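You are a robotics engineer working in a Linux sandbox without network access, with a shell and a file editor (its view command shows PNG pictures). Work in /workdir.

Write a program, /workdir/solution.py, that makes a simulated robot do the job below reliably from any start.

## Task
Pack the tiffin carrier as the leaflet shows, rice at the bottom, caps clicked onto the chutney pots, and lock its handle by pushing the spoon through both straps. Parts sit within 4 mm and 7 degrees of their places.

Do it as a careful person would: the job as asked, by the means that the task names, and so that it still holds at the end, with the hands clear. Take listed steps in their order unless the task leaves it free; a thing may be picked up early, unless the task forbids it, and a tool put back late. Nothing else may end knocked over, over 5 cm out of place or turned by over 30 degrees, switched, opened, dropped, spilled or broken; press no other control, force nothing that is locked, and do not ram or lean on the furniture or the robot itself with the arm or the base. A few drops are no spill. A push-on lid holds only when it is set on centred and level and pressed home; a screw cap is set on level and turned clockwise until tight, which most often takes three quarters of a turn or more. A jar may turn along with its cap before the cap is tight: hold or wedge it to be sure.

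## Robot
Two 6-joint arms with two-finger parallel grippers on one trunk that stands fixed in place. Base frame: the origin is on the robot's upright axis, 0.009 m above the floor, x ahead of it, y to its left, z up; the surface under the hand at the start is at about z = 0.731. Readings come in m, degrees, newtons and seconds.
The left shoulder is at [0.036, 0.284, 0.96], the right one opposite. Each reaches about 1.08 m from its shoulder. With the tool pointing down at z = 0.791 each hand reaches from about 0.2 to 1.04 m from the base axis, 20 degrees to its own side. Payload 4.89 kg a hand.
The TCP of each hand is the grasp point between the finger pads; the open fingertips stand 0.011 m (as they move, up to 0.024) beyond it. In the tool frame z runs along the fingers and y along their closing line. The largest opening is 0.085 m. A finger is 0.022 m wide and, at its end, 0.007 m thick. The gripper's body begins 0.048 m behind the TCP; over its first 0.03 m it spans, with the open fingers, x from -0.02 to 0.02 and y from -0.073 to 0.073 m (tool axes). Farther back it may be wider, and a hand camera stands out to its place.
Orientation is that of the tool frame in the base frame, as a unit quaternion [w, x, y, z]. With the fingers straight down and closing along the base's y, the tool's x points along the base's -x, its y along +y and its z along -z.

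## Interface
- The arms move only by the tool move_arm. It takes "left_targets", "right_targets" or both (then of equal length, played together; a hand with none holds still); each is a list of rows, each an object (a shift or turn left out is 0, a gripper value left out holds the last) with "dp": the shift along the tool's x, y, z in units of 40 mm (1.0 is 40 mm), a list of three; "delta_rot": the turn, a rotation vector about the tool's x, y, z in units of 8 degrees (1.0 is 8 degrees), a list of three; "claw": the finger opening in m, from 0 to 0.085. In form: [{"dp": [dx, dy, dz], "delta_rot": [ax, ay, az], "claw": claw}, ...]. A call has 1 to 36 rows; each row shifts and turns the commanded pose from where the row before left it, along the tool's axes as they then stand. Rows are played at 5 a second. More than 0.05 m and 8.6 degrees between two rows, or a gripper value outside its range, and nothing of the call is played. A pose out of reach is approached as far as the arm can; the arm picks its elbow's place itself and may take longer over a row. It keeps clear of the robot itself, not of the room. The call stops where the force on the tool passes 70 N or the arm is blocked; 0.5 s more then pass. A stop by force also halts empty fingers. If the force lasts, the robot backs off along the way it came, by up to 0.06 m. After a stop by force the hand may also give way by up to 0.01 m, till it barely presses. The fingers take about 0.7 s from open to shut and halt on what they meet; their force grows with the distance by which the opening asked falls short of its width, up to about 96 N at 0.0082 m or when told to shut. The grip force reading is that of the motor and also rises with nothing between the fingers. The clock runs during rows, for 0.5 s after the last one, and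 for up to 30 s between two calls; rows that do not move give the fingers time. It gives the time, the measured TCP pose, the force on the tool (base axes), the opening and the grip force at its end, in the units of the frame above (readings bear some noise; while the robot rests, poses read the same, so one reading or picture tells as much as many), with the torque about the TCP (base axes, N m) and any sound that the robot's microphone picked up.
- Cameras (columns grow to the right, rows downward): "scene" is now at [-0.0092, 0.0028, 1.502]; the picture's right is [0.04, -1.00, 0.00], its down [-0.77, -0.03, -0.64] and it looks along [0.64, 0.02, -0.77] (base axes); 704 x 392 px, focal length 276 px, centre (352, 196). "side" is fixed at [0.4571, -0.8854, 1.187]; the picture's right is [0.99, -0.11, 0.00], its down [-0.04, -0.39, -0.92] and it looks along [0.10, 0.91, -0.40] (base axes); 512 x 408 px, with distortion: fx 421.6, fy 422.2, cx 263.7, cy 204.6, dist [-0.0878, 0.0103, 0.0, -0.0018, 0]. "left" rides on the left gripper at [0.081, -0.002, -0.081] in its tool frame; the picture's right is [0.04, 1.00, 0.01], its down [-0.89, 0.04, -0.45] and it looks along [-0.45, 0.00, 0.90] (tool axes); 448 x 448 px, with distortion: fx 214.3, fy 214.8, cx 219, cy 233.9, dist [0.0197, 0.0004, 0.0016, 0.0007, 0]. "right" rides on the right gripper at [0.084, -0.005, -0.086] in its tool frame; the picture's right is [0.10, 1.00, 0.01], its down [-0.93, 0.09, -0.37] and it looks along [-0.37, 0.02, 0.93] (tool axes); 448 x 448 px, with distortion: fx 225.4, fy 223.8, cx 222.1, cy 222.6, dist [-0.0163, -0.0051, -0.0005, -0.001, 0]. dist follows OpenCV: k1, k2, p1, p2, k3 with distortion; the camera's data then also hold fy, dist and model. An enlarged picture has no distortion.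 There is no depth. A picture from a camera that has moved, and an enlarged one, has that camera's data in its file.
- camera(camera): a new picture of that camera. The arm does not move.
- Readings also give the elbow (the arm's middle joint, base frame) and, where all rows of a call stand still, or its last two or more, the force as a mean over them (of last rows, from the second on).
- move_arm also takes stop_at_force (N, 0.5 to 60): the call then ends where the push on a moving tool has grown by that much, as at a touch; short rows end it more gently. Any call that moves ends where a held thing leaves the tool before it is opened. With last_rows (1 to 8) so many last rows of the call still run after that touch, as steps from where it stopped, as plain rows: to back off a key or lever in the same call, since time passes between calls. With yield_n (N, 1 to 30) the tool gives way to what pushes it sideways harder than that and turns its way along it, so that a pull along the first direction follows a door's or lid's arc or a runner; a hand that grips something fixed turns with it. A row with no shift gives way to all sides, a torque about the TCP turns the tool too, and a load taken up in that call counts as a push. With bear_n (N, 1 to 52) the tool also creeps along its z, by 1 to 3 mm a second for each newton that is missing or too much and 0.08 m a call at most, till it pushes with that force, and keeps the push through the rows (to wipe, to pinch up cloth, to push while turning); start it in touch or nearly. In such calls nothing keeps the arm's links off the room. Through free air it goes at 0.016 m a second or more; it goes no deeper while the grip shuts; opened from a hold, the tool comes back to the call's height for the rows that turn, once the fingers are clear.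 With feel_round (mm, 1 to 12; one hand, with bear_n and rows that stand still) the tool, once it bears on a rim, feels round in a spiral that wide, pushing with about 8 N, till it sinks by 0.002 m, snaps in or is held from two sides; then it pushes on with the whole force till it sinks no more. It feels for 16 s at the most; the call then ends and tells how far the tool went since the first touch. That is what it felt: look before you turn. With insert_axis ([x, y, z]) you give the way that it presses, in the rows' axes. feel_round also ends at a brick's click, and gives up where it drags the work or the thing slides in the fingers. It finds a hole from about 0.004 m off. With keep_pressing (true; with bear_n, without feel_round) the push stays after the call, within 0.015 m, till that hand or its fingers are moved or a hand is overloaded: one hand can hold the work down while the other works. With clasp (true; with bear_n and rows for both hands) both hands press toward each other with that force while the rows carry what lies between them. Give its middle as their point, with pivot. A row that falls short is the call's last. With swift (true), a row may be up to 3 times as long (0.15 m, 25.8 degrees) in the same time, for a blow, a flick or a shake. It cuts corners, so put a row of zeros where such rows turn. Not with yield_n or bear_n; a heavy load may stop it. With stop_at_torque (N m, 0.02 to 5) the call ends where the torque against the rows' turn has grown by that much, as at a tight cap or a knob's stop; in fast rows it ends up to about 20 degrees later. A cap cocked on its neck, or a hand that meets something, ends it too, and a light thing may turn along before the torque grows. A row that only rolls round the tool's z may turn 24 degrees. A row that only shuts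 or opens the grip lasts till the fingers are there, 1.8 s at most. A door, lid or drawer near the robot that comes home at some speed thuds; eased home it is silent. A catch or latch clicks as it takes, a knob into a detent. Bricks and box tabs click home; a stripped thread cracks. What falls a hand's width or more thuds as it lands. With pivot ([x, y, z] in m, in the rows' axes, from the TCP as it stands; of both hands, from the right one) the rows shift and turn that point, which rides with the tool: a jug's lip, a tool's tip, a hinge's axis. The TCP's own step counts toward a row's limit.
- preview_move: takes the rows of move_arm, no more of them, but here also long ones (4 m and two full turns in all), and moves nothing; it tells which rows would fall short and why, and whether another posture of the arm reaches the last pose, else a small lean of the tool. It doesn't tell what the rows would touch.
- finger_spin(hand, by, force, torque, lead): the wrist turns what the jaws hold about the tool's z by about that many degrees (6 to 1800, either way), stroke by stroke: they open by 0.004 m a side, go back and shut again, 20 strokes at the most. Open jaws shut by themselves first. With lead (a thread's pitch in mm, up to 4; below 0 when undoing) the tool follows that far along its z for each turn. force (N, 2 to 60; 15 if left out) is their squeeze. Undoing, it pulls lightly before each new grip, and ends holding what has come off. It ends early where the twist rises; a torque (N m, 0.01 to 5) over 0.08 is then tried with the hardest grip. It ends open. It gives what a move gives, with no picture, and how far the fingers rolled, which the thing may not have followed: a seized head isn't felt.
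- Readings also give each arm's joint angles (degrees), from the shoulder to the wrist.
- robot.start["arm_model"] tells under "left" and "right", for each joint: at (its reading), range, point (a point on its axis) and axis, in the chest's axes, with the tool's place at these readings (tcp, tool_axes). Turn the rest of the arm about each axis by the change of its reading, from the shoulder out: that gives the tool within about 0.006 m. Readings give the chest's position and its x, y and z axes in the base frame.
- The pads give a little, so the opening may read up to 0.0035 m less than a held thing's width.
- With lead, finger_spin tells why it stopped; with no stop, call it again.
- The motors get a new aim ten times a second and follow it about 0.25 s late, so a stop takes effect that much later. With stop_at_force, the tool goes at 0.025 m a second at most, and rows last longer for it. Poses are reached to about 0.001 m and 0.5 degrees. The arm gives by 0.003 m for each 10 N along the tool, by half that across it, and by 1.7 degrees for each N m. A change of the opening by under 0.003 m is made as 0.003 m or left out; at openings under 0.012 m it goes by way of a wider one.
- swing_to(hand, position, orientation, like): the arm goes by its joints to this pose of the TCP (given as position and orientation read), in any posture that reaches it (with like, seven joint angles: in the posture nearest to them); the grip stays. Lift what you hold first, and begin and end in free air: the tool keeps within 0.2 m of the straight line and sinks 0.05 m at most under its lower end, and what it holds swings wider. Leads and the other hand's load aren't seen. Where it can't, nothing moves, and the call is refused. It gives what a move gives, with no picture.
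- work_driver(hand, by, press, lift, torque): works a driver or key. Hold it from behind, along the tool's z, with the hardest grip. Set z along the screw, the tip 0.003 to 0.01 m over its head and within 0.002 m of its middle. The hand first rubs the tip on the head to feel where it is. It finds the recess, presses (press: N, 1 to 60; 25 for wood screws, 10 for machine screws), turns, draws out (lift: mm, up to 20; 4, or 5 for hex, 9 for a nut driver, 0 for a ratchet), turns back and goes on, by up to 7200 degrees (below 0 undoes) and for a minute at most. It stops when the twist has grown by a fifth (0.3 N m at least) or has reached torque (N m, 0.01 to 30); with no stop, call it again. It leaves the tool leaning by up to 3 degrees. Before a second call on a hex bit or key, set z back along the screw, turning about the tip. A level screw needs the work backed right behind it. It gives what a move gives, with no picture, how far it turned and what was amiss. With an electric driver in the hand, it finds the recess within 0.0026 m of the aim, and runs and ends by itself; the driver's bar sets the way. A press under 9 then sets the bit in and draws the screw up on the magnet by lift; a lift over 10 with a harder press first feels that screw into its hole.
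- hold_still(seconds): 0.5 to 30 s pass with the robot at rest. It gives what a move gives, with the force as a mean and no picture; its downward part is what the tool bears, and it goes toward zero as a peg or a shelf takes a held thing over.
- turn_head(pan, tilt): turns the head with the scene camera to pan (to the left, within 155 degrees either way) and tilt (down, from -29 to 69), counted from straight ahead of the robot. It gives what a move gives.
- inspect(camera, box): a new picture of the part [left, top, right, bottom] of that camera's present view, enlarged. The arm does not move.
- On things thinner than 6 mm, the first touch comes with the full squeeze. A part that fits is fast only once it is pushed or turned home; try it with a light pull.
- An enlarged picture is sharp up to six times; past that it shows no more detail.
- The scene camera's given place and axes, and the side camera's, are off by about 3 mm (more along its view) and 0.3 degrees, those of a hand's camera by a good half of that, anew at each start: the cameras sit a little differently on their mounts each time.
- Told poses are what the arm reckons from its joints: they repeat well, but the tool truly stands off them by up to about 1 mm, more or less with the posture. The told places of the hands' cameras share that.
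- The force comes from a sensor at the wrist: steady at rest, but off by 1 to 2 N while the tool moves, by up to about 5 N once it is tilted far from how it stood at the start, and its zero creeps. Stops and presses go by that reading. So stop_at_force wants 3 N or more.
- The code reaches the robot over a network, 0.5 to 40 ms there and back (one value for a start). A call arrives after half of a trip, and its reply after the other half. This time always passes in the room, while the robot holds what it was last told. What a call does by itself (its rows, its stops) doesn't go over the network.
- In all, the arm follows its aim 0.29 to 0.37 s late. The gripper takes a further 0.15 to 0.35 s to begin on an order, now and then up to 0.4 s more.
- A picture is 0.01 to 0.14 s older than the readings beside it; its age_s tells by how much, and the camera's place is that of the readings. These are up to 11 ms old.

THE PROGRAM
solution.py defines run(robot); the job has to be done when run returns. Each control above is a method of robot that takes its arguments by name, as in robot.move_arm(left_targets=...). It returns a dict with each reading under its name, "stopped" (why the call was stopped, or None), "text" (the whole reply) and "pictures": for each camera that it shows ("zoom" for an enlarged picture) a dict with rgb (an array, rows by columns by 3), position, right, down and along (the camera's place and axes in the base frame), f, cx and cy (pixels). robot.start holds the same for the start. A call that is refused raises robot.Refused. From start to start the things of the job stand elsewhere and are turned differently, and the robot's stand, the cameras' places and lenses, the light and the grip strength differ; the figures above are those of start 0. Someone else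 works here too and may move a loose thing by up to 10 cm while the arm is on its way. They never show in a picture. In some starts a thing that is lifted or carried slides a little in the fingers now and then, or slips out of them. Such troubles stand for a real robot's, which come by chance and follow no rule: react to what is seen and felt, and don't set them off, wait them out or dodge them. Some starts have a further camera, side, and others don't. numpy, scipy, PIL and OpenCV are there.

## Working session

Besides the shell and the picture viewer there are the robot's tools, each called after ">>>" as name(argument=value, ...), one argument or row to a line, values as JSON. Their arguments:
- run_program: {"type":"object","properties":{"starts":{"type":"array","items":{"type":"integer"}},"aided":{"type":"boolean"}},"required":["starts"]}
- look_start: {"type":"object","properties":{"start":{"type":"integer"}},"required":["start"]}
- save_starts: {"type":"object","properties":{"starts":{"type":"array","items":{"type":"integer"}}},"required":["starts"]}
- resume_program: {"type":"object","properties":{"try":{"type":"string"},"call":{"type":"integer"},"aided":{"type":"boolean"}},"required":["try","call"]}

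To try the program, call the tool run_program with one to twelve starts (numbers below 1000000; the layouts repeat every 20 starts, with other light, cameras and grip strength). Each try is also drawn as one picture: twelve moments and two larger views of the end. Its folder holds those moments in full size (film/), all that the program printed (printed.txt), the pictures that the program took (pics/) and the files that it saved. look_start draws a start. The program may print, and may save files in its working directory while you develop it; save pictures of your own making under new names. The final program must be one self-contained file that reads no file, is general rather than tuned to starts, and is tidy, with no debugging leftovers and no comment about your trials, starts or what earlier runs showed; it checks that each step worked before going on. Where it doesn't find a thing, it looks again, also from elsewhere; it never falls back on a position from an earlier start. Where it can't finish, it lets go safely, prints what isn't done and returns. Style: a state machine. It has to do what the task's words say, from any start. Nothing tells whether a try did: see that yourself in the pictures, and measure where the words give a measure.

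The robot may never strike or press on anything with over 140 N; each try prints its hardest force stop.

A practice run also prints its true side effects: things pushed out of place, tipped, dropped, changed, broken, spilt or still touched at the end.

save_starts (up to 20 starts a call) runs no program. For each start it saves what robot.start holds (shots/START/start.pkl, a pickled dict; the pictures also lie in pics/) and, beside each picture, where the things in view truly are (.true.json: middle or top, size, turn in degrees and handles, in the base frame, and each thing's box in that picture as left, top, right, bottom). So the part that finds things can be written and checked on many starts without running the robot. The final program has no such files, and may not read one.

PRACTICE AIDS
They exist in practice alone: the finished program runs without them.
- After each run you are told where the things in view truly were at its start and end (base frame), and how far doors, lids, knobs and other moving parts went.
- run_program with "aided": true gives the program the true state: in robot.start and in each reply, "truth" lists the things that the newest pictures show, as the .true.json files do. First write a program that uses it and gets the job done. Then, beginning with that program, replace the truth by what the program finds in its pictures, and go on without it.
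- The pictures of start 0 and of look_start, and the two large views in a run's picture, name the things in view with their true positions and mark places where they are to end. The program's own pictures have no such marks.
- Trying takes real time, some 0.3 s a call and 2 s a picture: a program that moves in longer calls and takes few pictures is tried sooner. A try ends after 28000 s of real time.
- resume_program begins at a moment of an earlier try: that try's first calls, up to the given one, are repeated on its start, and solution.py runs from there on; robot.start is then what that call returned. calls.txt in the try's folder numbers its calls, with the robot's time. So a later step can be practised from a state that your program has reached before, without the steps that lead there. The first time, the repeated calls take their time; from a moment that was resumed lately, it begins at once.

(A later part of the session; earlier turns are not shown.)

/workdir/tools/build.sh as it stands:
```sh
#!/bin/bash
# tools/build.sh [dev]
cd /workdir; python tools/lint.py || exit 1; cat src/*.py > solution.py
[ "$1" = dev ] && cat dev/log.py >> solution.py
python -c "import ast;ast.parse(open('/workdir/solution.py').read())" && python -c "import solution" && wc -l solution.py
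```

```bash
cd /workdir && wc -l src/*.py && cat tools/resume.sh && cat tmp/only_tipped.py
```

```text
   106 src/a_geometry.py
    50 src/b_gripper.py
    60 src/c_view.py
   286 src/d_parts.py
   331 src/e_sight.py
   128 src/f_bench.py
   266 src/g_arm.py
   315 src/h_plan.py
   656 src/i_job.py
  2198 total
#!/bin/bash
# tools/resume.sh RUN:CALL ... [extra.py] : dev build that goes on from those snapshots (told apart by the robot's time)
cd /workdir; tools/build.sh dev; python - "$@" <<'PY'
import pickle,base64,sys
R={}; extra=''
for a in sys.argv[1:]:
    if ':' not in a: extra=open(a).read(); continue
    r,c=a.split(':'); S=pickle.load(open('runs/%s/log.pkl'%r,'rb'))[2]
    t=[float(l.split()[1]) for l in open('runs/%s/calls.txt'%r) if l.split()[0]==c][0]
    R[t]=base64.b64encode(S[int(c)]); print(a,t)
open('solution.py','a').write('\nRESUME=%r\n'%R+extra)
PY

_pr = Packer.run
def _run_some(self, state=State.SURVEY):
    STEPS[:] = [Step("laddu 2", LADDU, "frame", shift(0, 20, FRAME_FLOOR))]
    self.travel(self.arm.parking)
    self.bench.notice(self.head_sights())
    far = max(self.bench.loose(LADDU), key=lambda p: p.pose.p[0]); far.tries = 99
    return _pr(self, state)
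Packer.run = _run_some
_pl = Packer.plan
def _plan(self):
    if self.part.kind is LADDU or self.troubles > 3: return State.FINISH
    return _pl(self)
Packer.plan = _plan
_lg = Packer.let_go
def _let_go(self, play):
    self.judge_grip(); _lg(self, play)
Packer.let_go = _let_go
```

```bash
cd /workdir && cat src/a_geometry.py src/b_gripper.py src/c_view.py src/d_parts.py
```

```text
"""Packs the tiffin carrier as its leaflet shows and locks the handle with the spoon.

Lengths are in millimetres and angles in degrees, in the robot's base frame. A part's own frame has its origin in
the middle of its foot, z up, and x along its straps, lugs or length. Sizes are nominal: the cameras measure the
one factor by which the set at hand differs from them.
"""
from copy import copy
from dataclasses import dataclass, field, replace
from enum import Enum, auto
from functools import lru_cache, partial
from itertools import cycle, product
from operator import attrgetter

import cv2
import numpy as np
from scipy.spatial.transform import Rotation


class Trouble(Exception):
    """A step did not go as it should."""


# ---------------------------------------------------------------------------------------------------- geometry

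UP = np.array([0.0, 0.0, 1.0])


class Pose:
    """A rigid placement. It is applied to another pose, or to points, with @."""

    def __init__(self, p=(0, 0, 0), axes=np.eye(3)):
        self.p = np.array(p, float)
        self.axes = np.array(axes, float)

    def __matmul__(self, other):
        if isinstance(other, Pose):
            return Pose(self.p + self.axes @ other.p, self.axes @ other.axes)
        return np.asarray(other) @ self.axes.T + self.p

    def inverse(self):
        return Pose(-self.p @ self.axes, self.axes.T)

    def moved(self, step):
        return Pose(self.p + step, self.axes)

    def raised(self, height):
        return self.moved(UP * height)

    def scaled(self, factor):
        return Pose(factor * self.p, self.axes)

    def levelled(self):
        return Pose(self.p, turn(z=self.yaw).axes)

    @property
    def yaw(self):
        """The turn about the upright that remains once the tilt is taken out."""
        a = self.axes
        return np.degrees(np.arctan2(a[1, 0] - a[0, 1], a[0, 0] + a[1, 1]))

    @property
    def tilt(self):
        return np.degrees(np.arccos(np.clip(self.axes[2, 2], -1, 1)))

    @property
    def rotation(self):
        return Rotation.from_matrix(self.axes).as_rotvec(degrees=True)


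def shift(x=0.0, y=0.0, z=0.0):
    return Pose((x, y, z))


def turn(x=0.0, y=0.0, z=0.0):
    return Pose(axes=cv2.Rodrigues(np.radians([x, y, z]))[0])


def down(yaw=0.0, pitch=0.0):
    """The tool pointing down, turned about the upright and then leant about its closing line."""
    return turn(z=yaw) @ turn(y=180 + pitch)


def unit(vectors):
    return vectors / (np.linalg.norm(vectors, axis=-1, keepdims=True) + 1e-12)


def wrap(angle, period=360):
    return (angle + period / 2) % period - period / 2


def apart(a, b):
    """The distance of two points as seen from above."""
    return np.linalg.norm((np.asarray(a) - b)[..., :2], axis=-1)


def span(low, high, spacing=6.0):
    return np.linspace(low, high, int((high - low) / spacing) + 2)


def circle(radius, z, count):
    angles = np.linspace(0, 2 * np.pi, count, endpoint=False)
    return np.c_[radius * np.cos(angles), radius * np.sin(angles), np.full(count, z)]


def lattice(xs, ys, zs):
    return np.stack(np.meshgrid(xs, ys, zs, indexing="ij"), -1).reshape(-1, 3).astype(float)


# ----------------------------------------------------------------------------------------------------- gripper

WIDE_OPEN = 85.0
PADS = shift(z=18)      # about where the pads touch what they hold


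def finger_reach(opening):
    """How far the fingertips stand beyond the TCP: they swing on links."""
    return np.sqrt(57.5 ** 2 - (opening / 2 - 5.7) ** 2) - 33


@lru_cache(8)
def gripper_boxes(opening):
    """The hand as boxes in the tool frame, indexed by box, axis and (low, high)."""
    y, z = opening / 2, finger_reach(opening)
    finger = [(-11, 11, y, y + 7.5, z - 38, z),
              (-7.5, 7.5, y + 7.5, y + 12, z - 38, z - 6),
              (-7.5, 7.5, y + 7.5, y + 14, z - 38, z - 9),
              (-13, 13, y + 1, y + 16, z - 60, z - 38),
              (-7.5, 7.5, y + 14, y + 33, z - 60, z - 42),
              (-18, 18, min(y + 2, 10), y + 12, -88, z - 60),
              (-6, 6, y + 12, y / 2 + 54, -58, z - 60),
              (-6, 6, 20, 71, -86, -55)]
    mirrored = [(x0, x1, -y1, -y0, z0, z1) for x0, x1, y0, y1, z0, z1 in finger]
    body = [(-13, 13, -43, 43, -110, -50), (-55, -30, -17, 17, -123, -81),
            (-38, 38, -22, 22, -240, -99), (-22, 22, -38, 38, -240, -99), (-31, 31, -31, 31, -240, -99)]
    camera = [(62, 104, -19, 19, -120, -79), (35, 75, -8, 8, -128, -101)]
    return np.array(finger + mirrored + body + camera, np.float32).reshape(-1, 3, 2)


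def gripper_points(opening):
    return np.vstack([lattice(*(span(low, high, 12) for low, high in box)) for box in gripper_boxes(opening)])


def lowest_point(tool, opening):
    return tool.p[2] + (gripper_boxes(opening) * tool.axes[2][:, None]).min(axis=2).sum(axis=1).min()


def clearances(obstacles, tool, opening):
    """The hand's distance from each set of points, as far as 20, leaving out what lies well below it."""
    boxes, floor = gripper_boxes(opening), lowest_point(tool, opening) - 1.5
    distances = np.full(len(obstacles), 20.0)
    for index, points in enumerate(obstacles):
        local = tool.inverse() @ points[points[:, 2] > floor]
        local = local[np.all(np.abs(local - (25, 0, -105)) < (100, 95, 155), axis=1), None].astype(np.float32)
        gaps = np.maximum(np.maximum(boxes[:, :, 0] - local, local - boxes[:, :, 1]), 0)
        distances[index] = np.sqrt(np.einsum("ijk,ijk->ij", gaps, gaps).min(initial=400))
    return distances


# ---------------------------------------------------------------------------------------------------- pictures

def camera_pose(picture):
    axes = np.array([picture["right"], picture["down"], picture["along"]]).T
    return Pose(1000 * np.array(picture["position"]), Rotation.from_matrix(axes).as_matrix())


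class View:
    """An undistorted picture, where it was taken from, and the hand that may hide some of it."""

    def __init__(self, picture, correction, tool=None, opening=None):
        self.rgb = picture["rgb"]
        self.tones = cv2.GaussianBlur(16 * np.sqrt(self.rgb.astype(np.float32) + 8), (0, 0), 0.8)
        self.pose = camera_pose(picture) @ correction
        self.focal = picture["f"]
        self.middle = np.array([picture["cx"], picture["cy"]]) - 0.5
        self.hidden = np.zeros(self.rgb.shape[:2], np.uint8)
        for box in gripper_boxes(opening)[:17] if tool else ():
            corners = self.pixels(tool @ lattice(*(box + (-1, 1))))
            cv2.fillConvexPoly(self.hidden, cv2.convexHull(np.clip(corners, -3e4, 3e4).astype(np.int32)), 1)

    def pixels(self, points):
        local = self.pose.inverse() @ points
        return self.focal * local[..., :2] / np.maximum(local[..., 2:], 1) + self.middle

    def sample(self, image, points):
        """The image's values at a two-dimensional array of points."""
        where = self.pixels(points).astype(np.float32)
        return cv2.remap(image, where, None, cv2.INTER_LINEAR, borderMode=cv2.BORDER_REPLICATE)

    def pixel_size(self, point):
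        return max((self.pose.inverse() @ point)[2], 30) / self.focal

    def shows(self, points):
        """Which points lie in the picture and not behind the fingers."""
        where = self.pixels(points)
        inside = np.all((where > 3) & (where < np.array(self.rgb.shape[1::-1]) - 4), axis=-1)
        where = (where * inside[..., None]).astype(int)
        return inside & (self.hidden[where[..., 1], where[..., 0]] == 0)


class Camera:
    """Takes enlarged pictures of a place. It rides on a hand or stands still."""

    def __init__(self, robot, name, carrier=Pose()):
        self.robot, self.name = robot, name
        self.lens = robot.camera(camera=name)["pictures"][name]
        self.mount = carrier.inverse() @ camera_pose(self.lens)
        self.correction = Pose()

    def view(self, point, radius, tool=None, opening=None):
        x, y, depth = ((tool or Pose()) @ self.mount @ self.correction).inverse() @ point
        size = np.array(self.lens["rgb"].shape[1::-1])
        half = size * np.clip(self.lens["f"] * radius / depth / size.min(), 1 / 12, 1 / 2)
        middle = self.lens["f"] * np.array([x, y]) / depth + (self.lens["cx"], self.lens["cy"])
        middle = np.clip(middle, half, size - half)
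        box = [int(round(edge)) for edge in np.r_[middle - half, middle + half]]
        return View(self.robot.inspect(camera=self.name, box=box)["pictures"]["zoom"], self.correction, tool, opening)


# ------------------------------------------------------------------------------------------------------- parts

TIN_RADIUS, TIN_HEIGHT, TIN_WALL, TIN_FLOOR, TIN_PITCH = 63.6, 47.0, 1.25, 4.5, 43.0
FRAME_FLOOR, STRAP_AT, STRAP_TOP, SLOT_SILL, HANDLE_SEAT = 3.3, 67.6, 172.6, 155.3, 150.0
BOARD_HEIGHT, DIVIDER_TOP, LINER_TOP, POT_HEIGHT, LID_HEIGHT, BOWL_AT = 11.3, 14.0, 12.5, 27.0, 18.0, 78.0


@dataclass
class Outline:
    """Edge points with their tangents.

    Seen from the eye, the part's own colour lies left of an outer edge (sense 1), right of an inner edge (-1), and
    on either side of an edge of sense 0.
    """
    points: np.ndarray
    tangents: np.ndarray
    sense: np.ndarray

    def __add__(self, other):
        return Outline(np.r_[self.points, other.points], np.r_[self.tangents, other.tangents],
                       np.r_[self.sense, other.sense])

    def __getitem__(self, which):
        return Outline(self.points[which], self.tangents[which], self.sense[which])

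    def placed(self, pose, scale=1.0):
        return Outline(pose @ (scale * self.points), self.tangents @ pose.axes.T, self.sense)

    def both_ends(self):
        return self + self.placed(turn(z=180))

    def inner(self):
        return Outline(self.points, self.tangents, -self.sense)

    def either_side(self):
        return Outline(self.points, self.tangents, 0 * self.sense)


def trace(corners, spacing=2.0, closed=False):
    corners = np.array(corners, float)
    if closed:
        corners = np.r_[corners, corners[:1]]
    sides = np.diff(corners, axis=0)
    marks = np.r_[0, np.cumsum(np.linalg.norm(sides, axis=1))]
    count = int(marks[-1] / spacing) + 1
    along = (np.arange(count) + 0.5) * marks[-1] / count
    side = np.searchsorted(marks, along) - 1
    tangents = unit(sides[side])
    return Outline(corners[side] + tangents * (along - marks[side])[:, None], tangents, np.ones(count))


def flat(corners, z, spacing=2.0, closed=False):
    return trace([(x, y, z) for x, y in corners], spacing, closed)


def ring(radius, z, spacing=2.0):
    return trace(circle(radius, z, 180), spacing, closed=True)


def silhouette(points, eye, spacing=1.5):
    """The outline of the convex solid that the points span."""
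    toward = unit(eye - points.mean(axis=0))
    right = unit(np.cross((0, 1, 0), toward))
    seen = (points - eye) @ np.c_[right, np.cross(toward, right)] / ((eye - points) @ toward)[:, None]
    return trace(points[cv2.convexHull(np.float32(1000 * seen), returnPoints=False)[:, 0]], spacing, closed=True)


def sighted(points, eye, z):
    """Where the lines of sight to some points pass a height."""
    rays = eye - points
    return points[:, :2] + rays[:, :2] * (z - points[:, 2:]) / rays[:, 2:]


def revolved(profile):
    return np.vstack([circle(radius, z, 60) for radius, z in profile])


def rim(radius, wall, z, spacing):
    return ring(radius, z, spacing) + ring(radius - wall, z, spacing).inner()


TIN_RIM = rim(TIN_RADIUS, TIN_WALL, TIN_HEIGHT, 3.5)
LUG_TOP = flat([(65.5, -1.45), (74.3, -1.45), (74.3, 1.45), (65.5, 1.45)], 0, 1.2)
LUG_BODY = lattice((62, 74.3), (-1.45, 1.45), (-9.8, 0))
LUG_PLACES = [turn(z=yaw) @ shift(0, y, TIN_HEIGHT - 9.8) for yaw, y in product((0, 180), (-10.8, 10.8))]


def tin_outline(eye):
    outline = TIN_RIM
    for place in LUG_PLACES:
        sides = silhouette(LUG_BODY, place.inverse() @ eye).either_side()
        lug = (LUG_TOP + sides[(sides.points[:, 2] < -0.5) & (sides.points[:, 0] > 65)]).placed(place)
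        outline += lug[apart(sighted(lug.points, eye, TIN_HEIGHT), 0) > TIN_RADIUS + 1]
    return outline


def strap_outline(eye, lowest, spacing):
    faces = STRAP_AT + np.array([-1.4, 1.4])
    corners = np.r_[lattice(faces, (-8.25, 8.25), (lowest, STRAP_TOP - 7.8)), lattice(faces, (-3.5, 3.5), STRAP_TOP)]
    strap = silhouette(corners, eye, spacing).either_side()
    return strap[strap.points[:, 2] > lowest + 1]


def straps_outline(eye, lowest=SLOT_SILL - 6, spacing=0.8):
    half_turn = turn(z=180)
    return strap_outline(eye, lowest, spacing) + strap_outline(half_turn @ eye, lowest, spacing).placed(half_turn)


def frame_outline(eye):
    floor = ring(61.6, FRAME_FLOOR, 3)
    chock = flat([(64, -9.5), (72, -9.5), (72, 9.5), (64, 9.5)], 5.7)
    chocks = (chock.placed(turn(z=45)) + chock.placed(turn(z=-45))).both_ends()
    return floor[np.abs(floor.points[:, 1]) > 10] + chocks + straps_outline(eye, FRAME_FLOOR, 4)


def leaflet_outline(eye):
    return trace([(40, 209, 50), (0, 209, -8), (0, -209, -8), (40, -209, 50)], 4)


IDLI_BODY = revolved([(14, 0), (19.6, 2.8), (22.1, 6), (22.95, 11.7), (22.4, 13.8), (20.4, 16.1), (16.3, 18.7),
                      (9, 21)])
CAP_BODY = revolved([(24.4, 0), (24.4, 9.8), (23.4, 11)])
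LADDU_BALL = revolved([(14.4, 11.8), (15.2, 15), (14.8, 18.5), (11.55, 26.5), (7, 30.1), (2, 31.7)])
LADDU_CUP = revolved([(12, 0), (16, 11.8)])
LADDU_MIDDLE = shift(z=15.5)


def laddu_outline(eye):
    """The ball, down to where it goes out of sight in its paper cup. From above, that is a little within the brim."""
    ball, brim = silhouette(LADDU_BALL, eye), ring(15.4 - max(unit(eye)[2], 0), 11.8, 1.5)
    facing = np.sum((brim.points - LADDU_MIDDLE.p) * (eye - brim.points), axis=1) > 0
    return ball[ball.points[:, 2] > 11.9] + brim[facing]


def pot_outline(eye):
    return rim(21.6, 1.0, POT_HEIGHT, 1.5)


def lid_outline(eye):
    return ring(64, 5.5, 3) + ring(23, LID_HEIGHT).either_side()


def handle_outline(eye):
    """The plate and its slots, as far as the grip above them doesn't hide them."""
    end = flat([(20, -12.25), (73.6, -12.25), (73.6, 12.25), (20, 12.25)], 4.0)
    slot = flat([(65.35, -9), (69.85, -9), (69.85, 9), (65.35, 9)], 4.0, 1.2, closed=True).inner()
    plate = (end + slot).both_ends()
    return plate[np.any(np.abs(sighted(plate.points, eye, 48)) > (33, 9.5), axis=1)]


GRIP_BAR = np.vstack([lattice((-x, x), (-y, y), (48.4 - z, 48.4 + z))
                      for x, y, z in ((31, 5, 4), (29, 7.8, 4), (29, 5, 6.8))])


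def held_handle_outline(eye):
    return handle_outline(eye).either_side() + silhouette(GRIP_BAR, eye, 1.2).either_side()


def lower_edge(eye, ends, half_width, z):
    """The lower edge of a bar's side, if the eye is far enough to that side to make it out."""
    edge = flat([(x, np.copysign(half_width, eye[1])) for x in ends], z, 3).either_side()
    return edge if abs(eye[1]) > 0.6 * eye[2] else edge[:0]


def seated_handle_outline(eye):
    tips = straps_outline(eye + HANDLE_SEAT * UP, HANDLE_SEAT + 4).placed(shift(z=-HANDLE_SEAT))
    return handle_outline(eye).either_side() + tips + lower_edge(eye, (-73.6, 73.6), 12.25, 0)


def toppled_handle_outline(eye):
    """The plate's edge and the wires that are uppermost when the handle lies on its side."""
    outline = flat([(-74, -2.4), (74, -2.4), (74, 2.4), (-74, 2.4)], 24.5, 3, closed=True)
    for side in (1, -1):
        wire = np.array([(46.2 * side, 4, 21), (43.5 * side, 26.5, 21), (35.5 * side, 40.5, 20)])
        outline += trace(wire + (1.6, 0, 0), 1.2) + trace(wire[::-1] - (1.6, 0, 0), 1.2)
    return outline


def bowl_outline(inset):
    return trace(circle(1, 5.1, 60) * (20.7 - inset, 14.4 - inset, 1) + (BOWL_AT, 0, 0), 1.2, closed=True)


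def spoon_outline(eye):
    stem = flat([(55, 4.25), (-92, 4.25)], 5.3, 3) + flat([(-92, -4.25), (55, -4.25)], 5.3, 3)
    tip = trace([(-92, 4.25, 5.3), (-99, 2, 4.6), (-99, -2, 4.6), (-92, -4.25, 5.3)], 0.4)
    bowl = bowl_outline(0)
    return stem + tip + bowl[bowl.points[:, 0] > 58] + lower_edge(eye, (-90, 55), 4.25, 3)


def disc(radius, z):
    points = lattice(span(-radius, radius), span(-radius, radius), z)
    return np.r_[points[apart(points, 0) < radius], ring(radius, z, 4).points]


def tin_solid(filling):
    rings = [(TIN_RADIUS - TIN_WALL / 2, z) for z in span(5, TIN_HEIGHT, 10)]
    return np.vstack([disc(60, filling)] + [ring(radius, z, 4).points for radius, z in rings] +
                     [lattice((-74, -69, 69, 74), (-12, 12), (28, 37))])


FRAME_SOLID = np.r_[disc(72, 5.7), lattice((-69, -66.2, 66.2, 69), span(-8.25, 8.25), span(0, STRAP_TOP))]
LEAFLET_SOLID = turn(y=-56).moved((-10, 0, -10)) @ lattice(span(0, 320, 10), span(-218, 218, 10), 0)
HANDLE_SOLID = np.vstack([lattice(span(-x, x), (-y, y), z)
                          for x, y, z in ((73.6, 12.3, 5), (46, 12, 18), (39, 10, 32), (31, 8, 44), (31, 8, 55))])
SPOON_SOLID = spoon_outline(UP).points
RESTS_SOLID = lattice((-79, -73, 31, 37), span(-15, 15), 2)
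BOARD_SOLID = lattice(span(-375, 375), span(-95, 224), 0)

PALE, WARM, BLUE = np.array([0.25, 0.3, 0.45]), np.array([0.6, 0.1, -0.7]), np.array([-0.6, 0.0, 0.6])


@dataclass(eq=False)
class Kind:
    """What the parts of one sort have in common."""
    name: str
    outline: callable           # its edges as seen from a point
    solid: np.ndarray           # points on its surface, for keeping clear of it
    radius: float
    level: float                # the height of its outline
    period: int = 0             # the turn after which it looks the same, 0 if it is round
    yaws: range = range(1)      # the turns to try when spotting it
    tint: np.ndarray = field(default_factory=lambda: PALE)
    lie: Pose = None            # of a fallen part: its own frame in that of the outline

    def seen(self, pose, scale, eye):
        return self.outline(pose.inverse() @ eye / scale).placed(pose, scale)

    def fallen(self, lie, **changes):
        return replace(self, solid=lie @ self.solid, lie=lie, **changes)

    @property
    def proper(self):
        """The kind as it is meant to stand."""
        return {kind.name: kind for kind in (CAP, LADDU, LID, HANDLE, SPOON)}.get(self.name, self)

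    @property
    def small(self):
        return self.radius < 30

    @property
    def plain(self):
        """The kind without the details that are too small to spot it by."""
        return ANY_TIN if self in TINS else self

    @property
    def light_or_dark(self):
        return replace(self, outline=lambda eye: self.outline(eye).either_side())

    @property
    def on_any_ground(self):
        """The kind as it is sought in front of steel or paper, where a pale part may be the darker one."""
        return self.light_or_dark if self.proper in (IDLI, LID, HANDLE, SPOON) else self


LEAFLET = Kind("leaflet", leaflet_outline, LEAFLET_SOLID, 209, 0, 360, range(-24, 25, 2))
FRAME = Kind("frame", frame_outline, FRAME_SOLID, 72, FRAME_FLOOR, 180, range(60, 121, 3))
STRAPS = Kind("straps", straps_outline, FRAME_SOLID, 72, SLOT_SILL, 180)
ANY_TIN = Kind("tin", lambda eye: TIN_RIM, TIN_RIM.points, 74, TIN_HEIGHT)
RICE_TIN = Kind("rice tin", tin_outline, tin_solid(32.6), 74, TIN_HEIGHT, 180)
QUARTERED_TIN = Kind("quartered tin", tin_outline, tin_solid(DIVIDER_TOP), 74, TIN_HEIGHT, 180)
GREEN_TIN = Kind("green tin", tin_outline, tin_solid(LINER_TOP), 74, TIN_HEIGHT, 180)
LID = Kind("lid", lid_outline, np.r_[disc(64, 6.5), disc(40, 9.5), disc(23, LID_HEIGHT)], 64, 5.5)
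HANDLE = Kind("handle", handle_outline, HANDLE_SOLID, 75, 4, 180, range(0, 180, 4))
SEATED_HANDLE = Kind("seated handle", seated_handle_outline, HANDLE_SOLID, 75, 4, 180, range(0, 180, 4))
HELD_HANDLE = replace(HANDLE, outline=held_handle_outline)
SPOON = Kind("spoon", spoon_outline, np.r_[SPOON_SOLID, RESTS_SOLID], 99, 5, 360, range(0, 360, 3))
CAP = Kind("cap", partial(silhouette, CAP_BODY), CAP_BODY, 24.5, 5.5, tint=BLUE)
POT = Kind("pot", pot_outline, revolved([(21.5, z) for z in (3, 11, 19, POT_HEIGHT)]), 21.5, POT_HEIGHT)
IDLI = Kind("idli", partial(silhouette, IDLI_BODY), IDLI_BODY, 23, 10.5)
LADDU = Kind("laddu", laddu_outline, np.r_[LADDU_BALL, LADDU_CUP], 16, 18, tint=WARM)
TINS = RICE_TIN, QUARTERED_TIN, GREEN_TIN
TIERS = *TINS, LID

UPTURNED_CAP = CAP.fallen(turn(x=180).raised(11))
UPTURNED_HANDLE = HANDLE.fallen(turn(x=180).raised(4))
TOPPLED_HANDLE = HANDLE.fallen(turn(x=-92).moved((0, -1.6, 12.4)), outline=toppled_handle_outline, level=22,
                               period=360, yaws=range(0, 360, 3))
FLAT_SPOON = replace(SPOON, solid=SPOON_SOLID).fallen(Pose())
UPTURNED_SPOON = FLAT_SPOON.fallen(turn(x=180).raised(9))
TIPPED_LADDU = replace(LADDU)
LADDU_SIDES = [LADDU.fallen(lie, outline=partial(LADDU.seen, lie, 1), period=360, yaws=range(0, 360, 15))
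               for lie in (shift(x=-7) @ LADDU_MIDDLE @ turn(y=tilt) @ LADDU_MIDDLE.inverse() for tilt in (72, 112))]
CAP_HOLLOW = replace(CAP, outline=lambda eye: ring(22.5, 11).inner(), tint=PALE)
SPOON_HOLLOW = replace(SPOON, outline=lambda eye: bowl_outline(1.6).inner())
```

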